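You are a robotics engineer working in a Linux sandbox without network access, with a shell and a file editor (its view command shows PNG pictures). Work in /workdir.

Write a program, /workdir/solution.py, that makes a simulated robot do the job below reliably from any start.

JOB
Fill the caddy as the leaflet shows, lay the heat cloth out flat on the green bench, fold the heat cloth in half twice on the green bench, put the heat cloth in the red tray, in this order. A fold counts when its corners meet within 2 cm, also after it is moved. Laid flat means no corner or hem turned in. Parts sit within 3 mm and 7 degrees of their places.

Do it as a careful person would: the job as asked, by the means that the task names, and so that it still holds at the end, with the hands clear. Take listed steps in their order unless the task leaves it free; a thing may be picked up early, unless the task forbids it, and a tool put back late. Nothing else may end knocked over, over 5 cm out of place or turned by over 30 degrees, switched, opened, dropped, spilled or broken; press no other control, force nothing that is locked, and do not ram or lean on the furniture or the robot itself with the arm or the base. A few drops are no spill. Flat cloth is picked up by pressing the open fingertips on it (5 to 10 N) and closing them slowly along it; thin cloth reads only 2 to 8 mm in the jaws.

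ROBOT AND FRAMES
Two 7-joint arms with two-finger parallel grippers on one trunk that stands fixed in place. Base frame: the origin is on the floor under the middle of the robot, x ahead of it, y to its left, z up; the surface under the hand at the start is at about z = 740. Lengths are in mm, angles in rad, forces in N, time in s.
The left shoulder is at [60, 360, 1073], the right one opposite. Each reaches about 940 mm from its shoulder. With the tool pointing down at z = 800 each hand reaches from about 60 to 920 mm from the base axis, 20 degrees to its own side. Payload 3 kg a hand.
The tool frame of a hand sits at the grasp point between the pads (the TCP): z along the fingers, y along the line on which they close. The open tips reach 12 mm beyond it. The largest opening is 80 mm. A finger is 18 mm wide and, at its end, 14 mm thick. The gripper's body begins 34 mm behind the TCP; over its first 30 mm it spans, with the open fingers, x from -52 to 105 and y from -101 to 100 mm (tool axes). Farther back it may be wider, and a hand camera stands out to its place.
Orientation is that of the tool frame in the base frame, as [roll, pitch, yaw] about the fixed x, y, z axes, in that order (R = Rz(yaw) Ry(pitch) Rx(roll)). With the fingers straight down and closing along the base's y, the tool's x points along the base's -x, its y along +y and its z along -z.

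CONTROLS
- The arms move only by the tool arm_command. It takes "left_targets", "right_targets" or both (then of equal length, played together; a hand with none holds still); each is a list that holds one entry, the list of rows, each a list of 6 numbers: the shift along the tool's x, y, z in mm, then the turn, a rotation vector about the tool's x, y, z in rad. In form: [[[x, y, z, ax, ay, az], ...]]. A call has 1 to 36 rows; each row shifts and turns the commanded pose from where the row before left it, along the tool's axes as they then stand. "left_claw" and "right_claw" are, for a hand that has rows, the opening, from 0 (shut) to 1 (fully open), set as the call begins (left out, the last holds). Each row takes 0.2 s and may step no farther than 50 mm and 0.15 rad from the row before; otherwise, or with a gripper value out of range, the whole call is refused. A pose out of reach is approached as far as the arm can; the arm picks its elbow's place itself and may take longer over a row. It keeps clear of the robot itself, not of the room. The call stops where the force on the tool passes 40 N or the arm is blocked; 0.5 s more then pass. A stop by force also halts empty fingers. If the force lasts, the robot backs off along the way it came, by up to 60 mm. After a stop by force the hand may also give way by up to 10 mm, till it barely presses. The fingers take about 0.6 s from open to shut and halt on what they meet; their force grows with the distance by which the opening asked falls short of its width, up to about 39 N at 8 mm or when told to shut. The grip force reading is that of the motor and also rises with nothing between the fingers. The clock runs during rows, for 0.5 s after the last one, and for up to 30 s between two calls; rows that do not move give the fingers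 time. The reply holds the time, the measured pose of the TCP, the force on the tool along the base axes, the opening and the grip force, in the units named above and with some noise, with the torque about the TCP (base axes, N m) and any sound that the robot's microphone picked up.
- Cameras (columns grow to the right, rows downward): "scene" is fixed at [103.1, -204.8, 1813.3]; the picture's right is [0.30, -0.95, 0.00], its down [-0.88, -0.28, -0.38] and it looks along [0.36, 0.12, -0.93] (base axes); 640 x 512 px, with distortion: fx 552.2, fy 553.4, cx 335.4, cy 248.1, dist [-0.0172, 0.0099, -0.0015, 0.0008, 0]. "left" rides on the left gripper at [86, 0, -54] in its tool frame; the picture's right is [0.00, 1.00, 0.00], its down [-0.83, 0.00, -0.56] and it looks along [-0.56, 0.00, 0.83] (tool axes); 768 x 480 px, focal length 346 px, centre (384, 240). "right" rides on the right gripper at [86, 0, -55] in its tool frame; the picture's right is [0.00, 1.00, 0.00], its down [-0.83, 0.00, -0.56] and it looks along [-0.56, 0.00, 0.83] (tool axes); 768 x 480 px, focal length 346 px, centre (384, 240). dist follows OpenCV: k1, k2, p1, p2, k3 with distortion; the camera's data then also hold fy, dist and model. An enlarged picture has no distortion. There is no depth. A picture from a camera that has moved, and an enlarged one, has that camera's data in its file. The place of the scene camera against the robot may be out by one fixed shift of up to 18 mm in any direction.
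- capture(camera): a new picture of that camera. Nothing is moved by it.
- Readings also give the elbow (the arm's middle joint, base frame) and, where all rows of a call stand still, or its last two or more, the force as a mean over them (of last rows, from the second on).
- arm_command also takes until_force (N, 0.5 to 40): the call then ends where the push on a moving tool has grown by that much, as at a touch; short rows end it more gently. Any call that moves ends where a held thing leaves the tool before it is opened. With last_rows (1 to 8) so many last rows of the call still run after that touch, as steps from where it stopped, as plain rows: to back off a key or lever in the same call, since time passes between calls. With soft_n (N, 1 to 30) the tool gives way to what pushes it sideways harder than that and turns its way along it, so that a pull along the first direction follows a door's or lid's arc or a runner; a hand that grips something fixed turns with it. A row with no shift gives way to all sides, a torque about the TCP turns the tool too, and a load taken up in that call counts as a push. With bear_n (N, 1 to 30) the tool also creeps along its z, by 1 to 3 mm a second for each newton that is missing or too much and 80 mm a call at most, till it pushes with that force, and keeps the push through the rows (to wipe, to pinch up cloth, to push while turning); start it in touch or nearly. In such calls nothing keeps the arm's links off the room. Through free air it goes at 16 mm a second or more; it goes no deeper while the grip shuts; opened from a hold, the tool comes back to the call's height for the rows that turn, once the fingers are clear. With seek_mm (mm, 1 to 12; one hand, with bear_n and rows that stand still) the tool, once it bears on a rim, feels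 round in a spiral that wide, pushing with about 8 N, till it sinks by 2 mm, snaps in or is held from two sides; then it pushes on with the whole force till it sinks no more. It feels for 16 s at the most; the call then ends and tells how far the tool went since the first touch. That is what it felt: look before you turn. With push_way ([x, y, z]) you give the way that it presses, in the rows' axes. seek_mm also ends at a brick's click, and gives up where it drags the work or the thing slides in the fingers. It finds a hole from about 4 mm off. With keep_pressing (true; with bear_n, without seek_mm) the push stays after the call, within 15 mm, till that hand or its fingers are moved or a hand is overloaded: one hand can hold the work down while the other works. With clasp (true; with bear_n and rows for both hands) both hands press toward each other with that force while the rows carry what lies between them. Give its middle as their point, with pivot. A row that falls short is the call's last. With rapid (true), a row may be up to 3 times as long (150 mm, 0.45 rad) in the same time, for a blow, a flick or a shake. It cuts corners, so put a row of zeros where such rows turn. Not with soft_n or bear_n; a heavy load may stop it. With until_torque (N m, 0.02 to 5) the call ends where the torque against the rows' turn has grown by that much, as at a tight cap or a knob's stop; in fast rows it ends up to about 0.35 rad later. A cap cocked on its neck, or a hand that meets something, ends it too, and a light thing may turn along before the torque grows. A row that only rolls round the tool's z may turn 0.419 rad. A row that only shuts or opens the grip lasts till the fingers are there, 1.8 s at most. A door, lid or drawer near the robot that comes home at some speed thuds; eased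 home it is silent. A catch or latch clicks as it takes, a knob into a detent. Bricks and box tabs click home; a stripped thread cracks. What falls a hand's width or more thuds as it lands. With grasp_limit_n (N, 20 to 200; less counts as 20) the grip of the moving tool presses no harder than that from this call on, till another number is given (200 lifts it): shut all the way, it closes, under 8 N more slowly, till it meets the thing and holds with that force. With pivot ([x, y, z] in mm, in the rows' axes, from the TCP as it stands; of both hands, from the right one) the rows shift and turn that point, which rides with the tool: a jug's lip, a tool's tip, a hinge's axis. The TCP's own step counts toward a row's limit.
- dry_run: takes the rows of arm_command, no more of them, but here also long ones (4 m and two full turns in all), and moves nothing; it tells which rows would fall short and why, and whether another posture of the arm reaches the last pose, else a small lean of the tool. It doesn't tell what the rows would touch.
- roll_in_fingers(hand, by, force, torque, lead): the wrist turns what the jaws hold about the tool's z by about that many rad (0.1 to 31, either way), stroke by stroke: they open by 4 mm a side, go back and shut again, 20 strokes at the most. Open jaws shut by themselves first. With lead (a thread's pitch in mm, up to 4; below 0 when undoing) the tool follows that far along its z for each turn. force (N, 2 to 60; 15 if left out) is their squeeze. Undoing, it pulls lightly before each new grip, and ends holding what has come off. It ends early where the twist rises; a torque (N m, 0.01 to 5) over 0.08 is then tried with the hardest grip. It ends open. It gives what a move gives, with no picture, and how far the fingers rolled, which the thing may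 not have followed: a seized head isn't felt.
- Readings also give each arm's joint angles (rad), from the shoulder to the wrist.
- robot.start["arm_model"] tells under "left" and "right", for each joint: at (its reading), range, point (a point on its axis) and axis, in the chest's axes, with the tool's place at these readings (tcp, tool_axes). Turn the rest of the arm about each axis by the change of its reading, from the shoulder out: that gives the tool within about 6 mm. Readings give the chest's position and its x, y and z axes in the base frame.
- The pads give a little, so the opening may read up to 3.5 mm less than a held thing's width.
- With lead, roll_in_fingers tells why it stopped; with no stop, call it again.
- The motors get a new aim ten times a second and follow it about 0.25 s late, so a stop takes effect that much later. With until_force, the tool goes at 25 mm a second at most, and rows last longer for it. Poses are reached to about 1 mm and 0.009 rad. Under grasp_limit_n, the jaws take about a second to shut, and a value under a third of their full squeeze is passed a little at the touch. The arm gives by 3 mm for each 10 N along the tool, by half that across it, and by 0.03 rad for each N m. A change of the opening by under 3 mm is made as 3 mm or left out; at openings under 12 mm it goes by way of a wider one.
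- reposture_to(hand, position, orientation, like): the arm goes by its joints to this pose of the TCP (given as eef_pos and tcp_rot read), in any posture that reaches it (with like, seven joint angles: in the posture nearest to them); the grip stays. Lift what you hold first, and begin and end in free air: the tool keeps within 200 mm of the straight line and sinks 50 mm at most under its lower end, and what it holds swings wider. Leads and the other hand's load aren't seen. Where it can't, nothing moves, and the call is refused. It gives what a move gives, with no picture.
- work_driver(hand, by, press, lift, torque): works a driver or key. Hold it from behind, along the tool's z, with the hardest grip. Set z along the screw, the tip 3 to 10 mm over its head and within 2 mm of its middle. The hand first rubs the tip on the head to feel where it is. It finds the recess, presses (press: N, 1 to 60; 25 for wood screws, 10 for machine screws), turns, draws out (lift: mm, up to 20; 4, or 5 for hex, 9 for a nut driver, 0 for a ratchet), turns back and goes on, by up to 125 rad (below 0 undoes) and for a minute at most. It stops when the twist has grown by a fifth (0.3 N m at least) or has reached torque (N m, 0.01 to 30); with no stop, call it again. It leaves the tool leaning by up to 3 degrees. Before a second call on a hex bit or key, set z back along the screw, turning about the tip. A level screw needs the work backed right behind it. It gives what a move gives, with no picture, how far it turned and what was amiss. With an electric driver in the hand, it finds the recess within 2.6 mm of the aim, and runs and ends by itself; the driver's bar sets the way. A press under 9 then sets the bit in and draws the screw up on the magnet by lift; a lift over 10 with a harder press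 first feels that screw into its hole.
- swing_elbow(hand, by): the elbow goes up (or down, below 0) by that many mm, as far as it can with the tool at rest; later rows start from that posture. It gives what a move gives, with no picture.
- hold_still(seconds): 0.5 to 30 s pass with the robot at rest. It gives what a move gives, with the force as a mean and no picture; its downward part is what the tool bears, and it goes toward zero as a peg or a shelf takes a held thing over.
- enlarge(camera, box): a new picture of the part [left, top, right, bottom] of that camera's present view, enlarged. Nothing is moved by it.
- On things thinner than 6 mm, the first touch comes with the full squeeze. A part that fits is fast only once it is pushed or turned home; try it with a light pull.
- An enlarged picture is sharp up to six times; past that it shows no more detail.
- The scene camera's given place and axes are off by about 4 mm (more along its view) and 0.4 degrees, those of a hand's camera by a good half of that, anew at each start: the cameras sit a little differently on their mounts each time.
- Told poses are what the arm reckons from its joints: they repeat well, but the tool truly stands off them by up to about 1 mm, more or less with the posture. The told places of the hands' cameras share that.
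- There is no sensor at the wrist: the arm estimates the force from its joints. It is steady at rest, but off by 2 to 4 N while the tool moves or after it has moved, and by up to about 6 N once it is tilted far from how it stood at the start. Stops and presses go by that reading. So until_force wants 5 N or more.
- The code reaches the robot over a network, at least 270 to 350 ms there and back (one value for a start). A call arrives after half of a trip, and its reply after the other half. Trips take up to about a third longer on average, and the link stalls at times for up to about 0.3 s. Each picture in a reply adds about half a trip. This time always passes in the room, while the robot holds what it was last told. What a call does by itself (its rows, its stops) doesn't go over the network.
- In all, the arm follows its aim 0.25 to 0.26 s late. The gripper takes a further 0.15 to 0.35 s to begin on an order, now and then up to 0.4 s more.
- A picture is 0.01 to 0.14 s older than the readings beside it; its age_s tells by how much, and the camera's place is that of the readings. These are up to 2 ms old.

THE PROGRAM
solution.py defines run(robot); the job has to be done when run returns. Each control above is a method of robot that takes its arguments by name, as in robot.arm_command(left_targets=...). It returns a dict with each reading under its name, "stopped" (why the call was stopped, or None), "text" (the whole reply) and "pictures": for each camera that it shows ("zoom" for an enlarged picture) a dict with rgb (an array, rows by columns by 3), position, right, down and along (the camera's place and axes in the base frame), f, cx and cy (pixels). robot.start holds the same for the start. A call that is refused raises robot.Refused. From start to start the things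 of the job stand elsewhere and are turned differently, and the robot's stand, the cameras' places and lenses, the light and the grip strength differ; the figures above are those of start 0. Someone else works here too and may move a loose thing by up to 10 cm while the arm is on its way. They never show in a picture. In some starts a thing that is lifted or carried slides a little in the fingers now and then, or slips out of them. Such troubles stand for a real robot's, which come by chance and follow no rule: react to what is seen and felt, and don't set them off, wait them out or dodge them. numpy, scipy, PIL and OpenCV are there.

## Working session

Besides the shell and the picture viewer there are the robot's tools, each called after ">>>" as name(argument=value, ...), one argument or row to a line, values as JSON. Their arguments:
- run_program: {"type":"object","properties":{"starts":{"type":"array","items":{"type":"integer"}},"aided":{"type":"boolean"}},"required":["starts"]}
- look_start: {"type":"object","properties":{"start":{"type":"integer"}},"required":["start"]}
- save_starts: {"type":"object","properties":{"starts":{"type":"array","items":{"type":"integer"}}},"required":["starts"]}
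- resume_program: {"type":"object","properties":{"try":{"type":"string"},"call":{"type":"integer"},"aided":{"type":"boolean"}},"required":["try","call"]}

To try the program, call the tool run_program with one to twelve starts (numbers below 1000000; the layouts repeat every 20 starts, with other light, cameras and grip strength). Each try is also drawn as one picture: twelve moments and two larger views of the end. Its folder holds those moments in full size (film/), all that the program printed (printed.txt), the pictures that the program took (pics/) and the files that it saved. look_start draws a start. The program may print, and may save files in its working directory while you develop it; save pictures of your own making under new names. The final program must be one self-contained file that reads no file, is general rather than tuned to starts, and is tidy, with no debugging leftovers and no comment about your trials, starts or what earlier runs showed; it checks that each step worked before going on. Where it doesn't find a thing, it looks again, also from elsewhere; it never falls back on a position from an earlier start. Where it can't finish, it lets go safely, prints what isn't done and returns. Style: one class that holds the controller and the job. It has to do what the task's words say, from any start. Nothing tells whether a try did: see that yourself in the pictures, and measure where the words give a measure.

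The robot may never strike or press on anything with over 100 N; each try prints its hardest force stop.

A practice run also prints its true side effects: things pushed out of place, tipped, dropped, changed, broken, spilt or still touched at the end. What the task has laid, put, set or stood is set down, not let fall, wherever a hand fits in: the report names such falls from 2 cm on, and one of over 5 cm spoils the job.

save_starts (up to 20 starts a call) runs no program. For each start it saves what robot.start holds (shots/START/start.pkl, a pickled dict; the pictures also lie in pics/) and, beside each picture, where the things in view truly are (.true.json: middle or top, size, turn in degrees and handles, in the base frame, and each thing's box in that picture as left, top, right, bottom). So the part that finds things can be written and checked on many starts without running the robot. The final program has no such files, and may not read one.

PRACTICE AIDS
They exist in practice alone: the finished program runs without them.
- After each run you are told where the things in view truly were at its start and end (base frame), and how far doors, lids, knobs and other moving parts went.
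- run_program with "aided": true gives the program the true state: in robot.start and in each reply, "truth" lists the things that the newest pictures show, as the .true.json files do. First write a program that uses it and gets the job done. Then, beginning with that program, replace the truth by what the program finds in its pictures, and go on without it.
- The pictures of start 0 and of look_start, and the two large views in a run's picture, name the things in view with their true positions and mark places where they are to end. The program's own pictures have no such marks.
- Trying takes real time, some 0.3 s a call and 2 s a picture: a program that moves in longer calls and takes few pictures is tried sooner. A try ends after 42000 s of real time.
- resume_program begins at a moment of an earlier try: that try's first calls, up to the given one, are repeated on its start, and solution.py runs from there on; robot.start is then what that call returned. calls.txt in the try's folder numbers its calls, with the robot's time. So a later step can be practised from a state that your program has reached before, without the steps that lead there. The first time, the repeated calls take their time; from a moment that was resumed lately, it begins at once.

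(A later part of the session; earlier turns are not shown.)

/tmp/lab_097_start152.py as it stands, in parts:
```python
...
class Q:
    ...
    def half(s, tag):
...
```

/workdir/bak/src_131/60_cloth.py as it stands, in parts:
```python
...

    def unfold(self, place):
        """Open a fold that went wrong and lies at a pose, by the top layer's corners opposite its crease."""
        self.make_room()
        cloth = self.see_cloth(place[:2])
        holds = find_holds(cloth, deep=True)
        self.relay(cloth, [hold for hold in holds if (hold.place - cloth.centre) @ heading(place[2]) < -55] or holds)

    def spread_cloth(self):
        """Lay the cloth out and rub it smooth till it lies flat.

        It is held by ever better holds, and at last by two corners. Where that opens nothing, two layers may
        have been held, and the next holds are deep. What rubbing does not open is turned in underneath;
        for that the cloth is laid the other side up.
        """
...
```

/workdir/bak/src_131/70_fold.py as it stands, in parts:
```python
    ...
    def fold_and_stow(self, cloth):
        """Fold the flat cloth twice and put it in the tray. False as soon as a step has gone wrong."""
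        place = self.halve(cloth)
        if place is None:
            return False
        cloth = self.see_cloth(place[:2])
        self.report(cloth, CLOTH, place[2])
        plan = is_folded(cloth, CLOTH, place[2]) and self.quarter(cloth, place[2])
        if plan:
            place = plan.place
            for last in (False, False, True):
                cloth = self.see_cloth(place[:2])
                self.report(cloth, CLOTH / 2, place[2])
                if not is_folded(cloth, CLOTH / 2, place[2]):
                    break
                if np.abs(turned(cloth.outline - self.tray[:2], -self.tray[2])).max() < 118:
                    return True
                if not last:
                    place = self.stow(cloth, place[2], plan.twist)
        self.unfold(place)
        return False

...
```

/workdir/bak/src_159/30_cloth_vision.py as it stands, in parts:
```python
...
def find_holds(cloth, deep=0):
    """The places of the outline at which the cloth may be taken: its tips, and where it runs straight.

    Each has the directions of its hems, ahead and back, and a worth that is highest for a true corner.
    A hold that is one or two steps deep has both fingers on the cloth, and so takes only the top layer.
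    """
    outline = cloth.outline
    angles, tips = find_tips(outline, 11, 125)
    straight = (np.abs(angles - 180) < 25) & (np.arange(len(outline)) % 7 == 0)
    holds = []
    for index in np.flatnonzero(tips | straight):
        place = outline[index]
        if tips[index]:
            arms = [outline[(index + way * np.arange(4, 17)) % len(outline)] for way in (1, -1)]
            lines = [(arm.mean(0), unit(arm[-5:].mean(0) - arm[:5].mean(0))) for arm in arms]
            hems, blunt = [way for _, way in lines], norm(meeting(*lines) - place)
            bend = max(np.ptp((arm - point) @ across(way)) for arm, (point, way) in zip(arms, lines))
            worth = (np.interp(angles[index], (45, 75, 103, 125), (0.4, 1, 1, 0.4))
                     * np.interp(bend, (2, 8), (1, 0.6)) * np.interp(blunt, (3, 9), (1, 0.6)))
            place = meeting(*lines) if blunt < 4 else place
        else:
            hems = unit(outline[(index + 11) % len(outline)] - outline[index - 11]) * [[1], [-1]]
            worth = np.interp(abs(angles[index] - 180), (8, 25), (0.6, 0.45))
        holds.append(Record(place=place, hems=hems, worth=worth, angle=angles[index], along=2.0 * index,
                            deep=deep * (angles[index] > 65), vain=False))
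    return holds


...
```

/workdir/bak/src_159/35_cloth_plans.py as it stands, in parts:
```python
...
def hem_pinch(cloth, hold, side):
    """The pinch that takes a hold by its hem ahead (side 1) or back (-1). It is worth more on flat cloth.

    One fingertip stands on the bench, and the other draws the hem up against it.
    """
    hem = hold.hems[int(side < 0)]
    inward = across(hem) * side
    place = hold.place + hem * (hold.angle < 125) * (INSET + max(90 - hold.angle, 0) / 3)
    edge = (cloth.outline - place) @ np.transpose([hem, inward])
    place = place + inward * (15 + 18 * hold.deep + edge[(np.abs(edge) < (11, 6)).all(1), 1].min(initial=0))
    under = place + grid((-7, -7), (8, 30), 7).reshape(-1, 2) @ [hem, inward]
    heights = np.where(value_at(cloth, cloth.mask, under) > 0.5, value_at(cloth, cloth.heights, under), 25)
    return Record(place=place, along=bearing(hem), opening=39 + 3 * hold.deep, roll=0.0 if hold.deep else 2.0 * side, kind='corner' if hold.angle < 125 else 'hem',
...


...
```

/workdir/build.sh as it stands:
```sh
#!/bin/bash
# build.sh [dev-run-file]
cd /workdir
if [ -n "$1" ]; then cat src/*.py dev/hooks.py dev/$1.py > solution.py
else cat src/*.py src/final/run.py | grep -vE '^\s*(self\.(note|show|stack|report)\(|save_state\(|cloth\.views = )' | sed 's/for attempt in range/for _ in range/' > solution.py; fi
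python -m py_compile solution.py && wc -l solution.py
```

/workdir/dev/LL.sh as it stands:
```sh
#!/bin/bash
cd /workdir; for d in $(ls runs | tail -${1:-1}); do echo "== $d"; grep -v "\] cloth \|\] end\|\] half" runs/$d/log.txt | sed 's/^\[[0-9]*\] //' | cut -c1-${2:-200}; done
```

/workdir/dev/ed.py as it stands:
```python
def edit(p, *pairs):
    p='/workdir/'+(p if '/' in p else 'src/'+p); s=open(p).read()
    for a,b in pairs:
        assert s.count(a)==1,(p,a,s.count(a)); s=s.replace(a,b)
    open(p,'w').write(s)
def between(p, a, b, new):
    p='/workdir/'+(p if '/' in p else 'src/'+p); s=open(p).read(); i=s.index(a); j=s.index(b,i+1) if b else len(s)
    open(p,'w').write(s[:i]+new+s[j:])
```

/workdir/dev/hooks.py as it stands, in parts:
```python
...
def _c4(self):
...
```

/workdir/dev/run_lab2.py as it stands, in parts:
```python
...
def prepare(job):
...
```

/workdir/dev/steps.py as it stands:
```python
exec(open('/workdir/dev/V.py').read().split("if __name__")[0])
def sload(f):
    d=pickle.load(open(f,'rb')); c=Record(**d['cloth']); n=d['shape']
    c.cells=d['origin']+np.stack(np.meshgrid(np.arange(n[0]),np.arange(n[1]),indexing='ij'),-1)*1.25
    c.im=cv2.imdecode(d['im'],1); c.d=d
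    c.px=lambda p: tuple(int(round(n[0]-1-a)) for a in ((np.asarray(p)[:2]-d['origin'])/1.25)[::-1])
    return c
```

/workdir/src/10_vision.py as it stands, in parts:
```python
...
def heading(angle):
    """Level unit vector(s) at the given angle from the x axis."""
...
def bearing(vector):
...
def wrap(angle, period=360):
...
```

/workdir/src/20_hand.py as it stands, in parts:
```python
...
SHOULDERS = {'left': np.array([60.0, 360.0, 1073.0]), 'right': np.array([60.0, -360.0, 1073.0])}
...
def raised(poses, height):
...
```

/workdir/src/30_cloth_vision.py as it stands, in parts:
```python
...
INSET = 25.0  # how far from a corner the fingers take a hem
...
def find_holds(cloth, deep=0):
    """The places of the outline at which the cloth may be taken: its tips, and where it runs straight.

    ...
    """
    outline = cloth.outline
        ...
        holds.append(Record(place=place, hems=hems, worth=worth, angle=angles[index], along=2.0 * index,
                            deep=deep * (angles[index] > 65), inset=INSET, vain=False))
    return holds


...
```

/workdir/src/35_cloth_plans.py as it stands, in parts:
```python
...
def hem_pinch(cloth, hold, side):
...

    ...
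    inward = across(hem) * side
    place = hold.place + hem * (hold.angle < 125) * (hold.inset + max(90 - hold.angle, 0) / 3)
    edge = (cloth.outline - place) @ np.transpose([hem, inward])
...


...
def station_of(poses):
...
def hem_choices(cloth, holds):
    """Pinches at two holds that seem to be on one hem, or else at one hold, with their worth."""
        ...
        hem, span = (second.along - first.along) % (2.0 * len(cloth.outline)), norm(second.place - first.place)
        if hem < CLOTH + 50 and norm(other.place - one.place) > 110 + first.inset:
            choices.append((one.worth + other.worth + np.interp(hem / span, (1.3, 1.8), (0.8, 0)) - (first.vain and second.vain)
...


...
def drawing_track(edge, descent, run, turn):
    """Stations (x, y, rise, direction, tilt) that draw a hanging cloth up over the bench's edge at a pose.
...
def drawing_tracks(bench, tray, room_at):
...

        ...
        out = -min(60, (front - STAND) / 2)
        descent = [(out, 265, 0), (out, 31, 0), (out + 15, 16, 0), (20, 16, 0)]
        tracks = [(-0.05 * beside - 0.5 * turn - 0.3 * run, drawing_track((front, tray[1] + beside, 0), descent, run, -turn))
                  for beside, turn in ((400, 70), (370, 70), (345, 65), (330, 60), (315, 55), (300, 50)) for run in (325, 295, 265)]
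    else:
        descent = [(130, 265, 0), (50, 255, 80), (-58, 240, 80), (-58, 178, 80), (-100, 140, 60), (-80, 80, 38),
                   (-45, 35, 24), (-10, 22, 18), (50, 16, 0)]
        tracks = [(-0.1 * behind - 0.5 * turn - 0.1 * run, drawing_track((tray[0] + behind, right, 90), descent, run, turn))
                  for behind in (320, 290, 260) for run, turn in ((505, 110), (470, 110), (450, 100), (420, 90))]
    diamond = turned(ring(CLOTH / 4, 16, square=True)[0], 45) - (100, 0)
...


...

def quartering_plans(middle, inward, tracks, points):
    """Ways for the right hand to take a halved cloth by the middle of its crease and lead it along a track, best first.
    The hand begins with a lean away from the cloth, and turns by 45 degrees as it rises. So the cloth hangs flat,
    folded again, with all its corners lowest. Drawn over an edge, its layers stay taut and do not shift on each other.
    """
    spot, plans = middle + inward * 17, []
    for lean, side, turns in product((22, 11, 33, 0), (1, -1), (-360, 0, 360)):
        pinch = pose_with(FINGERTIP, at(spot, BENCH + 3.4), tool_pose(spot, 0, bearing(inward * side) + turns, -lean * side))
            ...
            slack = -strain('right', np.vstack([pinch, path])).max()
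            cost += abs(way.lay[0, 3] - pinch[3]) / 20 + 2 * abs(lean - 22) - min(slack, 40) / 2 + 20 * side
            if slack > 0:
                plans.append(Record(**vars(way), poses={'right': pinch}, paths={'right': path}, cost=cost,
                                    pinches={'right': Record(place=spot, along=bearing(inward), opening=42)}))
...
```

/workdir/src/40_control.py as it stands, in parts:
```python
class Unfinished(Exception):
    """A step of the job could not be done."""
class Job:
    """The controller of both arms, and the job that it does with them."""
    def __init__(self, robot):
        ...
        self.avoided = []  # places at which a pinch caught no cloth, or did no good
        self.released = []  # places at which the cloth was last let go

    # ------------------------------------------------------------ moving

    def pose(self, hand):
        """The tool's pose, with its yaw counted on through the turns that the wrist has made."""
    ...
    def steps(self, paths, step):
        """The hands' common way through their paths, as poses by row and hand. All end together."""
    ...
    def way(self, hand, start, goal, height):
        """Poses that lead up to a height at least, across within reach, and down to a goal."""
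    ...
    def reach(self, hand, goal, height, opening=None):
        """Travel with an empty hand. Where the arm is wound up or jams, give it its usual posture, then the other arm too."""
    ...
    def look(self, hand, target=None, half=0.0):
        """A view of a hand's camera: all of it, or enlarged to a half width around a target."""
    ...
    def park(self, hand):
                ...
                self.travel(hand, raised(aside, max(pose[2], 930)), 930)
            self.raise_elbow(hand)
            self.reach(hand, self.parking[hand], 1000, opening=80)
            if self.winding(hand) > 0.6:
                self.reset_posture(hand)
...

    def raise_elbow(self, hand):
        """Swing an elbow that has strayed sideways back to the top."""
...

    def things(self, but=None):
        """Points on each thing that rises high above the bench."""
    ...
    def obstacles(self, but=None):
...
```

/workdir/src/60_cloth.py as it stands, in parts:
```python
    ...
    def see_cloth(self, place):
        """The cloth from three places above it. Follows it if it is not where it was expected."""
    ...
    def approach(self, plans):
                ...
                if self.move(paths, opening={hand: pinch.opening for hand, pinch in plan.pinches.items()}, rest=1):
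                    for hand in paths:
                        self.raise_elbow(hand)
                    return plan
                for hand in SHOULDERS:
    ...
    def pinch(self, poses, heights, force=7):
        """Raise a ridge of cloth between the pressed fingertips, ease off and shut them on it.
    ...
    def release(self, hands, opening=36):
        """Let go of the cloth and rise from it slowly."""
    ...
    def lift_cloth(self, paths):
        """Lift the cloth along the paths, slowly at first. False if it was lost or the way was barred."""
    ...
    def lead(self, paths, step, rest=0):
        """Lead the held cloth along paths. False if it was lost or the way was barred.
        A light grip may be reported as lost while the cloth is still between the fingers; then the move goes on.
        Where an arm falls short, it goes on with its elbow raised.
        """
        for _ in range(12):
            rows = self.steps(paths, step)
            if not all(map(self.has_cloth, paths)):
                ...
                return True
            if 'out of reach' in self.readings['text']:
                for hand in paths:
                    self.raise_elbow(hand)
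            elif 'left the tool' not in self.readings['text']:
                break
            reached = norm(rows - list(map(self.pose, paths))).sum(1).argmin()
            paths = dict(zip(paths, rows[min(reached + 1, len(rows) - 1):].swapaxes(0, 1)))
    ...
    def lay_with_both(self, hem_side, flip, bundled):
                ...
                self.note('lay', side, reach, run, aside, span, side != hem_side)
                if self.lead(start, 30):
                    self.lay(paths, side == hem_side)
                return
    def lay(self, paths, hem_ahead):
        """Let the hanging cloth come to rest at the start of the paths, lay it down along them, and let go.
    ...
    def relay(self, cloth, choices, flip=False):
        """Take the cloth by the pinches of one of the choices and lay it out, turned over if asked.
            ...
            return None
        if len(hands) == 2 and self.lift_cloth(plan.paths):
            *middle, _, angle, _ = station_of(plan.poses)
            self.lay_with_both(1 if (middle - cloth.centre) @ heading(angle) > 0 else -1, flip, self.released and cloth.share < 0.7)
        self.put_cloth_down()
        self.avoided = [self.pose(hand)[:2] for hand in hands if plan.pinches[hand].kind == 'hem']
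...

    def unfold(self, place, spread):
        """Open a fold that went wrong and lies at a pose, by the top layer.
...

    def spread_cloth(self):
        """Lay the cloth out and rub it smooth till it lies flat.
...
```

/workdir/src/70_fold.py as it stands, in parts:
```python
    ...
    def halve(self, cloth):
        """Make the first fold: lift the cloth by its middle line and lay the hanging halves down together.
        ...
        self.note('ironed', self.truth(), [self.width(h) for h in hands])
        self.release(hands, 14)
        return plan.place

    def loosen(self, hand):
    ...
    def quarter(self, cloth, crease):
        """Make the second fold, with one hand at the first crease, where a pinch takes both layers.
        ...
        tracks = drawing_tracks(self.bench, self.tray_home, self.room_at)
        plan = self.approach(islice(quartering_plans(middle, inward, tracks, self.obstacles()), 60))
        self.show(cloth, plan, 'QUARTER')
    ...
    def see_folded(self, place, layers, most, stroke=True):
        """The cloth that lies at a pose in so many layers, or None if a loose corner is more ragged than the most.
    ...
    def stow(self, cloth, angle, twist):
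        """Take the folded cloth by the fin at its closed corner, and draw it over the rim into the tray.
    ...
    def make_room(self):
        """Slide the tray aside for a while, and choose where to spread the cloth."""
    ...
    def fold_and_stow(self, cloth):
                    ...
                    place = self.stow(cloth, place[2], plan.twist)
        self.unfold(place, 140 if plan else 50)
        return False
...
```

View /workdir/v/m.png

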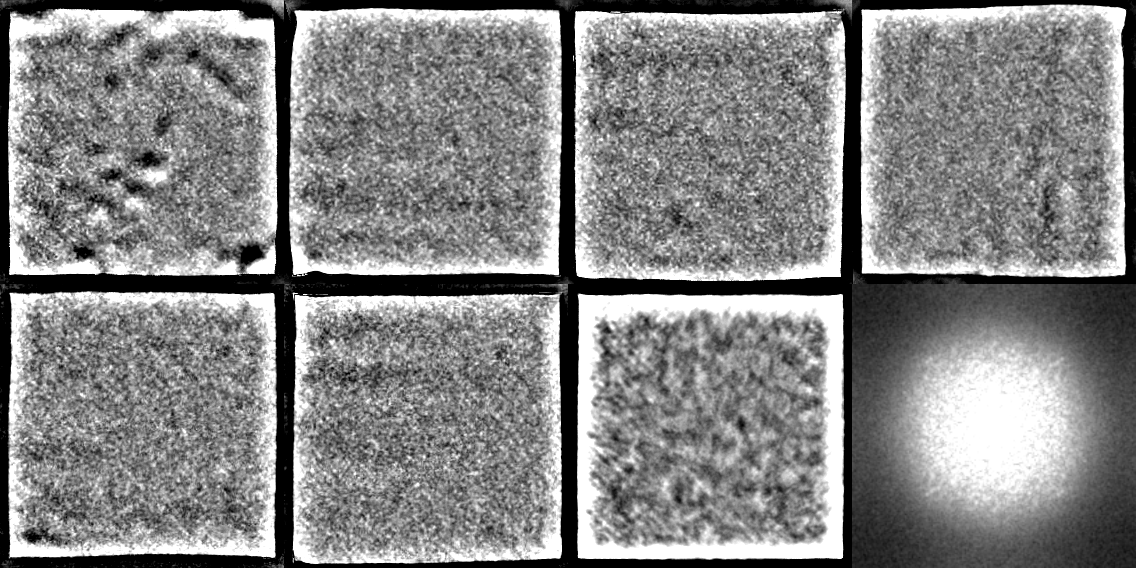

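```bash
cd /workdir && grep -n "parking" src/50_caddy.py; cat dev/TQ.py | head -20; for s in 401 404 405 406 408 412; do t=$(grep -m1 "quarter to" runs/160_start$s/log.txt | sed 's/\[\([0-9]*\)\].*/\1/'); echo "== $s $t"; python dev/TQ.py 160 $s right $((t-8)) $((t+55)) | awk 'NR%3==1' | head -9 | cut -c1-130; done; grep -h -A1 "repos" runs/160_start40[0-6]/trace.txt | grep -o "q\[[^]]*\]" | head -12 | tr '\n' ' '
```

```text
14:        self.parking['right'][1] = max(self.tray[1] - 60, -480)
import sys; sys.path.insert(0,'/workdir/dev')
from TR import *
run,s,h,a,b=sys.argv[1:6]
for r in load(f'/workdir/runs/{run}_start{s}'):
    if float(a)<=r['t']<=float(b) and (h+'_targets' in r['line'] or 'arm_c' not in r['line']): print(r['t'],r['line'].split()[1],r[h]['p'].round(),r[h]['w'],r[h]['F'],r[h]['q'],r[h]['e'],r['line'].rsplit('] [',1)[1][:90].strip())
== 401 530
529.7 arm_c [402. -95. 877.] 42.0 [ 1 -1  2] [ 1.   0.  -0.4  2.7 -1.1  0.2 -1.5] [ 134 -309 1387] ]
536.7 arm_c [402. -95. 757.] 42.0 [-1 -3 12] [ 0.9  0.5 -0.3  2.4 -2.1  0.1 -0.5] [ 215 -209 1317] ]
543.1 arm_c [402. -94. 757.] 3.8 [ 1 -2  0] [ 0.9  0.5 -0.3  2.4 -2.1  0.1 -0.5] [ 215 -209 1318] ]
549.1 arm_c [402. -94. 757.] 5.5 [ 1 -2  0] [ 0.9  0.5 -0.3  2.4 -2.1  0.1 -0.5] [ 215 -209 1318] ]
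560.8 arm_c [ 265.  -37. 1016.] 5.0 [ 2  0 -1] [ 0.6 -0.6  0.4  2.8  0.8  0.7 -1.2] [ -55 -401 1376] ]
577.9 arm_c [ 647. -249.  778.] 4.4 [ 1  0 -2] [ 0.6  0.7 -0.3  2.1  1.4  0.1 -1.3] [ 289 -239 1272] ]
585.0 arm_c [ 654. -254.  774.] 18.5 [ 1 -1  0] [ 0.7  0.9 -0.7  1.6  0.8  1.2  0.1] [ 318 -214 1210] ]
== 404 537
536.7 arm_c [ 640. -173.  881.] 41.4 [-2  0 -2] [ 0.5  0.6 -0.3  1.6  0.3  1.3  0.2] [ 291 -257 1280] ]
543.9 arm_c [ 640. -173.  756.] 41.4 [-5 -1 11] [ 0.5  0.9 -0.2  1.6  0.3  1.1  0.1] [ 328 -244 1218] ]
550.3 arm_c [ 638. -174.  757.] 4.2 [-1  1  2] [ 0.5  0.9 -0.2  1.6  0.3  1.1  0.1] [ 328 -245 1220] ]
561.1 arm_c [ 639. -174.  757.] 5.7 [-2  1  2] [ 0.5  0.9 -0.2  1.6  0.3  1.1  0.1] [ 328 -245 1220] ]
572.7 arm_c [ 260.  -65. 1016.] 4.9 [-1 -1 -2] [ 1.4 -0.8 -0.6  3.  -0.4  0.6 -0.4] [  81 -546 1341] ]
581.5 swing [262. -67. 783.] 4.9 [-2 -1  0] [ 2.9 -0.8 -1.9  2.9  0.9 -0.6 -1.8] [ 322 -357 1268] 'right hand out of reach, approa
587.8 swing [494. -68. 769.] 4.6 [-2  0 -1] [ 2.9 -1.1 -2.1  1.9  2.2 -0.6 -3.6] [ 367 -378 1184] 'right hand out of reach, approa
590.9 arm_c [499. -68. 770.] 4.6 [-2  1 -1] [ 2.9 -1.1 -2.1  1.8  2.2 -0.6 -3.5] [ 367 -378 1184] 'right hand out of reach, approa
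== 405 489
489.3 arm_c [563. -20. 880.] 41.8 [ 0 -1  0] [ 0.8  0.6 -0.1  1.7 -0.2  1.1 -0.6] [ 240 -203 1295] ]
496.7 arm_c [564. -20. 756.] 41.8 [-1 -2  8] [ 0.7  0.8 -0.1  1.7 -0.2  0.9 -0.6] [ 277 -175 1233] ]
502.6 arm_c [562. -21. 757.] 3.4 [ 1  0 -1] [ 0.7  0.8 -0.1  1.7 -0.2  1.  -0.6] [ 276 -175 1234] ]
508.3 arm_c [562. -21. 757.] 3.4 [ 1  0 -1] [ 0.7  0.8 -0.1  1.7 -0.2  1.  -0.6] [ 276 -175 1234] 'stopped in row 3 (right hand): 
520.2 arm_c [ 256.  -43. 1016.] 5.2 [ 1  1 -2] [ 0.7 -0.6  0.3  2.9  0.7  0.6 -1.1] [ -54 -420 1373] ]
534.5 arm_c [ 668. -166.  779.] 4.6 [ 2  1 -1] [ 0.6  0.7 -0.3  1.9  1.3  0.4 -1.6] [ 289 -220 1259] 'stopped in row 1 (right hand
542.5 arm_c [ 654. -247.  759.] 17.5 [0 0 1] [ 0.7  1.  -0.7  1.6  0.8  1.2  0. ] [ 322 -208 1195] ]
== 406 488
488.0 arm_c [599. -86. 881.] 42.0 [0 0 2] [ 0.5  0.6 -0.   1.7  0.2  1.2  0.3] [ 282 -252 1287] ]
495.2 arm_c [601. -86. 757.] 42.0 [-1 -2  7] [ 0.5  0.8 -0.   1.6  0.2  1.1  0.2] [ 321 -235 1224] ]
501.6 arm_c [600. -86. 758.] 3.4 [ 1 -2  1] [ 0.4  0.8 -0.   1.6  0.2  1.1  0.2] [ 321 -235 1224] ]
507.9 arm_c [600. -86. 758.] 3.4 [ 1 -2  1] [ 0.4  0.8 -0.   1.6  0.2  1.1  0.2] [ 321 -235 1224] 'stopped in row 3 (right hand): 
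519.3 arm_c [ 218.  -16. 1016.] 5.1 [ 0 -1  0] [ 1.4 -0.7 -0.4  2.9 -0.1  0.5 -0.4] [  76 -495 1370] ]
536.2 arm_c [ 607. -200.  779.] 4.6 [ 1 -1  1] [ 1.2  0.8 -0.8  2.1  1.7  0.5 -1.5] [ 215 -131 1247] 'stopped in row 11 (right han
== 408 448
447.6 arm_c [637. -37. 881.] 41.9 [1 3 3] [ 0.2  0.8  0.3  1.4 -0.   1.3  0.6] [ 327 -272 1240] ]
454.9 arm_c [639. -37. 757.] 41.9 [-2  5  9] [ 0.3  1.   0.3  1.3 -0.   1.1  0.6] [ 353 -259 1176] ]
465.1 arm_c [637. -38. 758.] 5.6 [1 6 0] [ 0.3  1.   0.3  1.3 -0.   1.1  0.6] [ 353 -260 1177] ]
474.1 arm_c [637. -38. 758.] 13.2 [ 1  6 -1] [ 0.3  1.   0.3  1.3 -0.   1.1  0.6] [ 353 -260 1177] ]
480.6 hold_ [637. -38. 758.] 11.9 [ 1  6 -1] [ 0.3  1.   0.3  1.3 -0.   1.2  0.6] [ 353 -260 1177] ]
489.9 arm_c [ 498.  -26. 1019.] 5.6 [ 2 -1  0] [ 0.4 -0.   0.3  2.3 -0.5  0.6  1.1] [ 113 -312 1392] ]
502.1 arm_c [374. 106. 766.] 5.0 [1 1 0] [ 0.8  0.6  0.2  2.2  1.2  0.1 -1.7] [ 210 -166 1289] 'stopped in row 10 (right hand): th
== 412 1088
1088.2 arm_c [362. -88. 881.] 41.9 [1 2 0] [ 0.6 -0.1  0.1  2.8 -1.1  0.3 -1.4] [ 112 -318 1393] ]
1095.3 arm_c [361. -88. 757.] 41.9 [3 0 7] [ 0.6  0.4  0.1  2.5 -1.9  0.3 -0.6] [ 223 -246 1332] ]
1100.6 arm_c [360. -88. 758.] 3.5 [2 0 0] [ 0.6  0.4  0.1  2.5 -1.9  0.3 -0.6] [ 222 -246 1333] ]
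1106.5 arm_c [360. -88. 758.] 3.4 [2 0 0] [ 0.6  0.4  0.1  2.5 -1.9  0.3 -0.6] [ 222 -246 1333] 'stopped in row 3 (right hand): th
1118.0 arm_c [ 218.    8. 1016.] 5.0 [ 3 -1  2] [ 0.6 -0.6  0.6  2.8  0.9  0.7 -1.1] [ -72 -387 1370] ]
1133.4 arm_c [ 607. -192.  777.] 4.5 [2 0 2] [ 0.5  0.6 -0.   2.1  1.5  0.  -1.4] [ 282 -247 1285] ]
1140.1 arm_c [ 614. -196.  774.] 18.6 [2 0 0] [ 0.8  0.8 -0.6  1.8  0.8  1.1  0.1] [ 291 -194 1233] ]
q[-0.0, -0.5, 0.0, 2.4, 0.0, 1.2, -0.0] q[0.3, -0.7, -0.5, 2.6, -0.4, 1.2, -0.4] q[0.2, -0.7, -0.1, 2.7, -0.0, 1.1, -0.6] q[0.3, -0.7, -0.5, 2.6, -0.4, 1.2, -0.4] q[1.1, 0.4, -0.1, 1.8, 0.0, 1.0, 0.1] q[-0.0, -0.5, 0.0, 2.4, 0.0, 1.2, -0.0] q[1.0, 0.3, -0.1, 1.6, 0.0, 1.3, 0.1] q[-0.0, -0.5, 0.0, 2.4, 0.0, 1.2, -0.0] q[0.0, -0.5, 0.0, 2.4, 0.0, 1.2, 0.0] q[-0.0, -0.5, 0.0, 2.4, 0.0, 1.2, -0.0] q[0.2, -0.7, -0.1, 2.7, -0.1, 1.1, -0.6] q[-0.0, -0.5, 0.0, 2.4, 0.0, 1.2, -0.0] 
```

```bash
cd /workdir && cp -r src bak/src_160 && python - <<'E'
import sys; sys.path.insert(0,'dev')
from ed import *
edit('src/35_cloth_plans.py',
("place = hold.place + hem * (hold.angle < 125) * (hold.inset + max","place = hold.place + hem * (hold.angle < 125) * (INSET + max"),
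("> 110 + first.inset:","> 135:"),
("descent = [(out, 265, 0), (out, 31, 0),","descent = [(out, 265, 0), (out, 130, 0), (out, 31, 0),"),
("""        tracks = [(-0.05 * beside - 0.5 * turn - 0.3 * run, drawing_track((front, tray[1] + beside, 0), descent, run, -turn))
                  for beside, turn in ((400, 70), (370, 70), (345, 65), (330, 60), (315, 55), (300, 50)) for run in (325, 295, 265)]
""","""        lanes = (480, 70), (440, 70), (400, 70), (370, 70), (345, 65), (330, 60), (315, 55), (300, 50)
        tracks = [(abs(beside - 400) / 20 - 0.5 * turn - 0.3 * run, drawing_track((front, tray[1] + beside, 0), descent, run, -turn))
                  for beside, turn in lanes for run in (325, 295, 265)]
"""),
("def quartering_plans(middle, inward, tracks, points):","def quartering_plans(middle, inward, bias, tracks, points):"),
("""its layers stay taut and do not shift on each other.
""","""its layers stay taut and do not shift on each other.
    The layer that touches the edge is best drawn along the bias, which is given for the top layer of the half.
"""),
("for lean, side, turns in product((22, 11, 33, 0), (1, -1), (-360, 0, 360)):","for (lean, side), turns in product([*product((22, 11, 0), (1, -1)), (33, -1)], (-360, 0, 360)):"),
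("""            cost += abs(way.lay[0, 3] - pinch[3]) / 20 + 2 * abs(lean - 22) - min(slack, 40) / 2 + 20 * side
""","""            cost += abs(way.lay[0, 3] - pinch[3]) / 20 + 2 * abs(lean - 22) - min(slack, 40) / 2 + 20 * side
            cost += 200 * (abs(wrap(bearing(inward) - way.twist - bias, 180)) > 45)
"""))
edit('src/30_cloth_vision.py',("deep=deep * (angles[index] > 65), inset=INSET, vain=False","deep=deep * (angles[index] > 65), vain=False"))
edit('src/40_control.py',
("""            self.raise_elbow(hand)
            self.reach(hand, self.parking[hand], 1000, opening=80)
""","""            self.reach(hand, self.parking[hand], 1000, opening=80)
"""),
("""        self.released = []  # places at which the cloth was last let go
""","""        self.released = []  # places at which the cloth was last let go
        self.bias = 45.0   # the diagonal along which the cloth is drawn, as an angle from the work square's
"""))
between('src/40_control.py',"    def raise_elbow(self, hand):","    def things(self","")
edit('src/60_cloth.py',
("""                    for hand in paths:
                        self.raise_elbow(hand)
                    return plan""","""                    return plan"""),
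("""        Where an arm falls short, it goes on with its elbow raised.
""",""),
("""            if 'out of reach' in self.readings['text']:
                for hand in paths:
                    self.raise_elbow(hand)
            elif 'left the tool' not in self.readings['text']:
                break
""","""            if 'left the tool' not in self.readings['text'] and (stops > 1 or 'out of reach' not in self.readings['text']):
                break
"""),
("""        for _ in range(12):
            rows = self.steps(paths, step)""","""        for stops in range(12):
            rows = self.steps(paths, step)"""),
("""                if self.lead(start, 30):
""","""                self.bias *= side * hem_side
                if self.lead(start, 30):
"""),
("""        if len(hands) == 2 and self.lift_cloth(plan.paths):
            *middle, _, angle, _ = station_of(plan.poses)
""","""        if len(hands) == 2 and self.lift_cloth(plan.paths):
            *middle, _, angle, _ = station_of(plan.poses)
            self.bias = self.bias + self.square[2] - angle if cloth.share > 0.48 else 45.0
"""))
between('src/60_cloth.py',"    def unfold(self, place, spread):","    def spread_cloth",'''    def unfold(self, place):
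        """Open a fold that went wrong and lies at a pose, by the top layer at the corners farthest from the creases."""
        self.make_room()
        for deep in (1, 2, 1, 2):
            cloth = self.see_cloth(place[:2])
            holds = find_holds(cloth, deep)
            depths = np.array([hold.place @ heading(place[2]) + 15 * (hold.angle > 125) for hold in holds])
            self.avoided = []
            with suppress(Unfinished):
                if self.relay(cloth, hem_choices(cloth, list(compress(holds, depths < depths.min() + 50)))):
                    return

''')
edit('src/70_fold.py',("self.unfold(place, 140 if plan else 50)","self.unfold(place)"),
("""        self.release(hands, 14)
""","""        self.release(hands, 14)
        self.bias += plan.turn
"""),
("quartering_plans(middle, inward, tracks, self.obstacles()), 60))","quartering_plans(middle, inward, self.square[2] + self.bias, tracks, self.obstacles()), 60))"))
E
sed -n '/def things/,+3p' src/40_control.py; sed -n '/def park/,/def things/p' src/40_control.py; cat dev/smoke.py; cat dev/layout_runs.txt
```

```text
    def things(self, but=None):
        """Points on each thing that rises high above the bench."""
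        return ([caddy_points(self.caddy), leaflet_points(self.leaflet)]
                + [part_points(part.name, part.pose) for part in self.loose if part is not but]
    def park(self, hand):
        """Take a hand out of the way; first straight away from the other one, if that is near."""
        pose, away = self.pose(hand), self.pose(hand)[:3] - self.pose(OTHER[hand])[:3]
        if norm(pose[:3] - self.parking[hand][:3]) > 20:
            if norm(away) < 230:
                aside = pose + np.r_[unit(away[:2]) * 100, 0, 0.4 * (OUTWARD[hand] - pose[3]), 0, 0]
                self.travel(hand, raised(aside, max(pose[2], 930)), 930)
            self.reach(hand, self.parking[hand], 1000, opening=80)
            if self.winding(hand) > 0.6:
                self.reset_posture(hand)
                self.reach(hand, self.parking[hand], 1000)

    def things(self, but=None):
import os,subprocess; subprocess.run(['/workdir/build.sh',os.environ.get('B','run_all')]); os.makedirs('/tmp/smoke',exist_ok=True); os.chdir('/tmp/smoke'); open('log.txt','w')
exec(open('/workdir/dev/steps.py').read()); exec(open('/workdir/solution.py').read())
PARKED={'left': tool_pose((400, 330), 1080, -40), 'right': tool_pose((400, -350), 1080, 20)}
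class Fake:
    Refused=KeyError; start={}
    def __init__(s): s.p={h:PARKED[h].copy() for h in PARKED}; s.w={h:80 for h in PARKED}; s.t=0
    def hold_still(s,**k): return s.read()
    def read(s):
        r=dict(t=s.t,stopped=None,text='')
        for h,p in s.p.items():
            r.update({h+'_eef_pos':p[:3].copy(),h+'_tcp_rot':orientation(p).as_euler('xyz'),h+'_gripper_width':s.w[h],h+'_finger_force':20,h+'_elbow':SHOULDERS[h]+(0,0,327),h+'_wrist_force':[0,0,0],h+'_wrist_torque':[0,0,0],
                      h+'_joint angles':[0]*6+[np.radians(p[3]-bearing(wrist_offset(h,p)))*(1 if h=='left' else -1)]})
        return r
    def arm_command(s,**k):
        for h in s.p:
            rows=k.get(h+'_targets',[[]])[0]; assert len(rows)<=36
            for r in rows:
                r=np.array(r); assert norm(r[:3])<=(150 if k.get("rapid") else 50) and norm(r[3:])<=0.15,r
                R=orientation(s.p[h]); e=(R*Rotation.from_rotvec(r[3:])*DOWN.inv()).as_euler('ZYX',degrees=True); e[0]=s.p[h][3]+wrap(e[0]-s.p[h][3]); s.p[h]=np.r_[s.p[h][:3]+R.apply(r[:3]),e]
            if h+'_claw' in k: s.w[h]=max(k[h+'_claw']*80,6)
            s.t+=0.2*len(rows)
        return s.read()
    def dry_run(s,**k): return dict(text='every row is in reach')
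def fake_job(run):
    job=Job.__new__(Job); job.robot=Fake(); job.readings=job.robot.read(); job.parking=PARKED; job.nv=0; job.avoided=[]; job.look=lambda *a: None; vars(job).update(pickle.load(open(f'/workdir/runs/{run}/state.pkl','rb'))); return job
def rect(pose,a,b):
    cells=grid(np.array(pose[:2])-260,np.array(pose[:2])+260,1.25); mask=gap(box(pose,(-a/2,-b/2),(a/2,b/2)),cells)<0
    return Record(cells=cells,mask=mask,heights=np.float32(mask*1.5),outline=outline_of(mask,cells),centre=np.array(pose[:2]),share=a*b/330**2)
Job.show=lambda s,c,p,t='': s.note(t,p and {h:q.round() for h,q in p.poses.items()})
def _cloth_w(s, **k):
    r=_ac(s, **k)
    for h in s.p:
        if s.w[h]==6: s.w[h]=4.8
    return s.read()
_ac=Fake.arm_command; Fake.arm_command=_cloth_w
if __name__=='__main__':
  for run in sys.argv[1:]:
    job=fake_job(run); t=time.time(); job.loose=[]; job.tray=np.array(job.tray if job.tray_home is None else job.tray_home); job.tray_home=job.tray.copy(); job.bench=box((0,0,0),(job.bench[:,0].min(),job.tray[1]-232),job.bench.max(0)); job.truth=lambda: None
    _st=Job.slide_tray; asides=[]
    def slide(a):
        asides.append(round(a)); job.see_tray=lambda: setattr(job,'tray',job.tray_home-(0,a,0)); _st(job,a)
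    job.slide_tray=slide; job.make_room()
    c=rect(job.square,330,330); c.outline=c.outline+0.03*(c.outline-c.centre)[:,::-1]*(1,0)
    job.see_cloth=lambda p: c; job.see_corner=lambda *a: 30; job.released=[]
    h=job.halve(c); q=job.quarter(rect(h,165,330),h[2])
    ok=q and job.stow(rect(np.r_[q.place[:2],q.place[2]+45],165,165),q.place[2],q.twist); job.slide_tray(0)
    print(run[4:],job.tray.round(),'sq',job.square,'half',h.round(),'q',q and (q.place.round(),int(q.twist),*[(a[0],int(p[4]),q.paths[a][2][:2].round(),round(q.cost)) for a,p in q.poses.items()]),q and (ok-job.tray).round(),asides,round(time.time()-t,1))
    if os.environ.get('Q'): continue
    job.make_room(); job.note=lambda *a: None; t=time.time()
    c=rect(job.square,330,305); c.share=.93; res=[]
    job.show=lambda c,p,t='': res.append((t,p and len(p.poses),p and round(p.cost),p and round(norm(np.ptp([x[:2] for x in p.poses.values()],axis=0)))))
    for f in find_flaws(c): job.rub(c,stroking(f),f.way); f.lack=10; job.rub(c,pressing(f),f.way)
    c=rect(job.square,330,330); job.relay(c,hem_choices(c,find_holds(c)),True); c=rect(job.square+(0,0,45),420,90); job.released=[placed((190,0),job.square+(0,0,45))]; job.relay(c,bundle_choices(c,find_holds(c),job.released))
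    c=rect(q.place+(0,0,45),168,168); job.unfold(q.place,140); print('   ',res,round(time.time()-t,1))
133_start240 132_start221 133_start242 133_start243 133_start244 123_start205 132_start226 133_start247 123_start208 123_start209 132_start230 132_start231 133_start252 132_start233 132_start234 132_start235 107_start176 133_start257 133_start258 133_start259 
```

```bash
cd /workdir && sed -i 's/job.released=\[\]$/job.released=[]; job.bias=float(os.environ.get("BIAS",45))/; s/job.unfold(q.place,140)/job.unfold(q.place)/' dev/smoke.py && (BIAS=45 Q=1 python dev/smoke.py $(cat dev/layout_runs.txt) > /tmp/a.txt 2>&1 & sleep 3; BIAS=-45 Q=1 python dev/smoke.py $(cat dev/layout_runs.txt) > /tmp/b.txt 2>&1; wait); for f in a b; do sed 's/array//g; s/\. */ /g; s/  */ /g; s/sq.*half/half/' /tmp/$f.txt; done
```

```text
2539 solution py
start240 [ 437 -486 0 ] half [510 -70 18 ] q (([ 522 , -287 , 200 ]), 45, ('r', 22, ([ 722 , -588 ]), 27)) [ -6 -18 -134 ] [90, 14, 0] 2 9
start221 [ 542 -435 0 ] half [570 -70 -2 ] q (([ 617 , -128 , -70 ]), -45, ('r', 22, ([260 , 0 ]), -166)) [ -5 -5 -135 ] [90, 0, 0] 2 8
start242 [ 590 -336 0 ] half [610 -70 -2 ] q (([667 , -69 , -70 ]), -45, ('r', 22, ([310 , 59 ]), -150)) [ -5 -5 -135 ] [90, 0, 0] 2 8
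start243 [ 440 -333 0 ] half [490 -70 -2 ] q (([ 527 , -190 , 180 ]), -45, ('r', -22, ([ 705 , -435 ]), -86)) [ -6 -4 226 ] [90, 0, 0] 3 1
start244 [ 539 -438 0 ] half [ 570 -150 3 ] q (([ 617 , -131 , -70 ]), -45, ('r', 22, ([260 , -3 ]), -166)) [ -5 -5 -135 ] [90, 0, 0] 3 2
start205 [ 539 -384 0 ] half [ 570 -150 -15 ] q (([ 624 , -174 , -50 ]), 45, ('r', -22, ([265 , -79 ]), -114)) [ -4 -20 -135 ] [90, 14, 0] 4 1
start226 [ 488 -381 0 ] half [530 -90 3 ] q (([ 572 , -114 , -70 ]), -45, ('r', 22, ([218 , 14 ]), -168)) [ -5 -5 -135 ] [90, 0, 0] 3 2
start247 [ 440 -432 0 ] half [ 510 -150 13 ] q (([ 555 , -233 , 200 ]), 45, ('r', 22, ([ 755 , -534 ]), 23)) [ -5 -19 -135 ] [90, 14, 0] 3 3
start208 [ 539 -282 0 ] half [570 -10 -2 ] q (([622 , -15 , -70 ]), -45, ('r', 22, ([265 , 113 ]), -156)) [ -6 -4 -135 ] [90, 0, 0] 3 3
start209 [ 587 -336 0 ] half [610 -70 -2 ] q (([667 , -69 , -70 ]), -45, ('r', 22, ([310 , 59 ]), -150)) [ -4 -5 -135 ] [90, 0, 0] 2 7
start230 [ 437 -384 0 ] half [510 -90 -2 ] q (([ 507 , -224 , 190 ]), -45, ('r', -22, ([ 702 , -486 ]), -94)) [ -6 -4 226 ] [90, 0, 0] 2 7
start231 [ 491 -333 0 ] half [510 -70 -2 ] q (([567 , -66 , -70 ]), -45, ('r', 22, ([215 , 62 ]), -168)) [ -5 -5 -135 ] [90, 0, 0] 3 4
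start252 [ 491 -336 0 ] half [490 -70 -2 ] q (([562 , -99 , -70 ]), -45, ('r', 22, ([212 , 29 ]), -166)) [ -5 -34 -135 ] [90, 29, 0] 3 6
start233 [ 440 -435 0 ] half [ 530 -190 -0 ] q (([ 555 , -236 , 200 ]), 45, ('r', 22, ([ 755 , -537 ]), -177)) [ -5 -19 -135 ] [90, 14, 0] 4 1
start234 [ 542 -387 0 ] half [570 -90 -2 ] q (([ 622 , -120 , -70 ]), -45, ('r', 22, ([265 , 8 ]), -168)) [ -4 -5 -135 ] [90, 0, 0] 2 9
start235 [ 440 -333 0 ] half [510 -70 -2 ] q (([ 527 , -190 , 180 ]), -45, ('r', -22, ([ 705 , -435 ]), -86)) [ -6 -4 226 ] [90, 0, 0] 3 9
start176 [ 542 -384 0 ] half [ 570 -110 -2 ] q (([ 617 , -117 , -70 ]), -45, ('r', 22, ([260 , 11 ]), -168)) [ -5 -4 -135 ] [90, 0, 0] 2 9
start257 [ 542 -384 0 ] half [ 550 -150 -2 ] q (([ 620 , -165 , -60 ]), -45, ('r', 22, ([260 , -59 ]), -141)) [ -5 -49 -135 ] [90, 44, 0] 4 4
start258 [ 491 -336 0 ] half [510 -90 -2 ] q (([562 , -99 , -70 ]), -45, ('r', 22, ([212 , 29 ]), -166)) [ -5 -34 -135 ] [90, 29, 0] 3 7
start259 [ 590 -384 0 ] half [630 -70 -2 ] q (([ 672 , -117 , -70 ]), -45, ('r', 11, ([315 , 9 ]), -138)) [ -6 -4 -134 ] [90, 0, 0] 2 9
2539 solution py
start240 [ 437 -486 0 ] half [510 -70 18 ] q (([ 522 , -287 , 200 ]), 45, ('r', 22, ([ 722 , -588 ]), -173)) [ -6 -18 -134 ] [90, 14, 0] 3 0
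start221 [ 542 -435 0 ] half [570 -70 -2 ] q (([ 617 , -168 , -70 ]), 45, ('r', -22, ([260 , -30 ]), -123)) [ -6 -4 -134 ] [90, 0, 0] 2 8
start242 [ 590 -336 0 ] half [610 -70 -2 ] q (([ 609 , -126 , -50 ]), 45, ('r', -11, ([310 , -29 ]), -56)) [ -6 -18 -134 ] [90, 14, 0] 2 9
start243 [ 440 -333 0 ] half [490 -70 -2 ] q (([ 555 , -134 , 200 ]), 45, ('r', 22, ([ 755 , -435 ]), -177)) [ -5 -19 -135 ] [90, 14, 0] 3 1
start244 [ 539 -438 0 ] half [ 570 -150 3 ] q (([ 617 , -171 , -70 ]), 45, ('r', -22, ([260 , -33 ]), -124)) [ -5 -5 -135 ] [90, 0, 0] 3 3
start205 [ 539 -384 0 ] half [ 570 -150 -15 ] q (([ 624 , -161 , -65 ]), -45, ('r', 22, ([265 , -44 ]), -147)) [ -6 -45 -134 ] [90, 42, 0] 4 0
start226 [ 488 -381 0 ] half [530 -90 3 ] q (([ 572 , -114 , -70 ]), 45, ('r', -22, ([218 , 24 ]), -128)) [ -6 -4 -134 ] [90, 0, 0] 3 2
start247 [ 440 -432 0 ] half [ 510 -150 13 ] q (([ 555 , -233 , 200 ]), 45, ('r', 22, ([ 755 , -534 ]), -177)) [ -5 -19 -135 ] [90, 14, 0] 3 2
start208 [ 539 -282 0 ] half [570 -10 -2 ] q (([624 , -72 , -50 ]), 45, ('r', -22, ([265 , 23 ]), -93)) [ -4 -20 -135 ] [90, 14, 0] 3 5
start209 [ 587 -336 0 ] half [610 -70 -2 ] q (([ 609 , -126 , -50 ]), 45, ('r', -11, ([310 , -29 ]), -56)) [ -5 -19 -135 ] [90, 14, 0] 3 0
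start230 [ 437 -384 0 ] half [510 -90 -2 ] q (([ 552 , -185 , 200 ]), 45, ('r', 22, ([ 752 , -486 ]), -177)) [ -5 -19 -135 ] [90, 14, 0] 2 8
start231 [ 491 -333 0 ] half [510 -70 -2 ] q (([537 , -66 , -70 ]), 45, ('r', -22, ([215 , 72 ]), -118)) [ -5 -5 -135 ] [90, 0, 0] 3 5
start252 [ 491 -336 0 ] half [490 -70 -2 ] q (([502 , -69 , -70 ]), 45, ('r', -22, ([212 , 69 ]), -110)) [ -5 -5 -135 ] [90, 0, 0] 3 6
start233 [ 440 -435 0 ] half [ 530 -190 -0 ] q (([ 555 , -236 , 200 ]), 45, ('r', 22, ([ 755 , -537 ]), 23)) [ -5 -19 -135 ] [90, 14, 0] 4 1
start234 [ 542 -387 0 ] half [570 -90 -2 ] q (([ 624 , -177 , -50 ]), 45, ('r', -22, ([265 , -82 ]), -113)) [ -5 -19 -135 ] [90, 14, 0] 2 9
start235 [ 440 -333 0 ] half [510 -70 -2 ] q (([ 555 , -134 , 200 ]), 45, ('r', 22, ([ 755 , -435 ]), -177)) [ -5 -19 -135 ] [90, 14, 0] 3 8
start176 [ 542 -384 0 ] half [ 570 -110 -2 ] q (([ 587 , -117 , -70 ]), 45, ('r', -22, ([260 , 21 ]), -114)) [ -5 -5 -135 ] [90, 0, 0] 3 0
start257 [ 542 -384 0 ] half [ 550 -150 -2 ] q (([ 589 , -174 , -50 ]), 45, ('r', -11, ([260 , -77 ]), -82)) [ -4 -20 -136 ] [90, 14, 0] 4 9
start258 [ 491 -336 0 ] half [510 -90 -2 ] q (([502 , -69 , -70 ]), 45, ('r', -22, ([212 , 69 ]), -107)) [ -5 -5 -135 ] [90, 0, 0] 3 9
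start259 [ 590 -384 0 ] half [630 -70 -2 ] q (([ 614 , -161 , -65 ]), 45, ('r', -11, ([315 , -32 ]), -65)) [ -5 -23 -135 ] [90, 18, 0] 2 9
```

```bash
cd /workdir && sed -i 's/for behind in (320, 290, 260) for run/for behind in (320, 290, 260, 240, 225) for run/' src/35_cloth_plans.py && BIAS=45 Q=1 python dev/smoke.py 133_start240 133_start243 133_start247 132_start230 132_start235 2>&1 | sed 's/array//g; s/\. */ /g; s/  */ /g' && BIAS=-45 Q=1 python dev/smoke.py 132_start233 2>&1 | sed 's/array//g; s/\. */ /g; s/  */ /g'; cat dev/lab_c.py - > dev/run_lab2.py <<'E'
LIMIT = 620
_see = Job.see_cloth
def _limited(self, place):
    if self.readings['t'] > LIMIT + getattr(self, 'grace', 0): raise Unfinished('dev time limit')
    return _see(self, place)
Job.see_cloth = _limited
_legs = Job.lead_in_legs
def _probed(self, paths, legs):
    if len(paths) == 2 and legs[0] == (1, 15, 0):
        for rise in (50, 100, 150):
            self.lead({h: p[0] - (0, 0, 196 - rise, 0, 0, 0) for h, p in paths.items()}, 15)
            for h in paths: self.look(h)
            self.note('probe', rise, self.nv, np.round(_c4(self)).tolist(), [self.pose(h)[:2].round().tolist() for h in SHOULDERS])
    return _legs(self, paths, legs)
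Job.lead_in_legs = _probed
def body(job):
    prepare(job)
    cloth = job.spread_cloth(); job.grace = 300
    X = _c4(job); true = bearing(X[1, :2] - X[3, :2]) - job.square[2]
    job.note('BIAS', round(wrap(job.bias, 180)), round(wrap(true, 180))); job.bias = true
    place = job.halve(cloth)
    if place is not None:
        cloth = job.see_folded(place, 2, 26, stroke=False)
        plan = cloth and job.quarter(cloth, place[2])
        if plan:
            cloth = job.see_folded(plan.place, 4, 30)
            if cloth and job.readings['t'] < 720:
                job.see_folded(job.stow(cloth, plan.place[2], plan.twist), 4, 30, False)
E
./build.sh run_lab2
```

```text
2539 solution py
start240 [ 437 -486 0 ] sq [ 490 -190 20 ] half [510 -70 18 ] q (([ 522 , -287 , 200 ]), 45, ('r', 22, ([ 722 , -588 ]), 27)) [ -6 -18 -134 ] [90, 14, 0] 3 1
start243 [ 440 -333 0 ] sq [520 -60 0 ] half [490 -70 -2 ] q (([ 490 , -173 , 190 ]), -45, ('r', -22, ([ 685 , -435 ]), -97)) [ -5 -5 225 ] [90, 0, 0] 3 1
start247 [ 440 -432 0 ] sq [ 520 -150 15 ] half [ 510 -150 13 ] q (([ 475 , -233 , 200 ]), -45, ('r', -22, ([ 685 , -534 ]), -102)) [ -6 -4 226 ] [90, 0, 0] 3 4
start230 [ 437 -384 0 ] sq [ 530 -110 0 ] half [510 -90 -2 ] q (([ 472 , -185 , 200 ]), -45, ('r', -22, ([ 682 , -486 ]), -108)) [ -6 -4 226 ] [90, 0, 0] 2 6
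start235 [ 440 -333 0 ] sq [520 -90 0 ] half [510 -70 -2 ] q (([ 490 , -173 , 190 ]), -45, ('r', -22, ([ 685 , -435 ]), -97)) [ -5 -5 225 ] [90, 0, 0] 3 8
2539 solution py
start233 [ 440 -435 0 ] sq [ 480 -140 20 ] half [ 530 -190 -0 ] q (([ 475 , -236 , 200 ]), -45, ('r', -22, ([ 685 , -537 ]), -102)) [ -6 -4 226 ] [90, 0, 0] 3 7
2569 solution.py
```

```bash
cd /workdir && python - <<'E'
import sys; sys.path.insert(0,'dev')
from ed import *
edit('src/35_cloth_plans.py',("tracks = [(-0.1 * behind - 0.5 * turn - 0.1 * run, drawing_track((tray[0] + behind, right, 90), descent, run, turn))",
"tracks = [(max(260 - behind, 0) - 0.1 * (behind + run) - 0.5 * turn,\n                   drawing_track((tray[0] + behind, right, 90), descent, run, turn))"))
E
./build.sh run_lab2
```

```text
2570 solution.py
```

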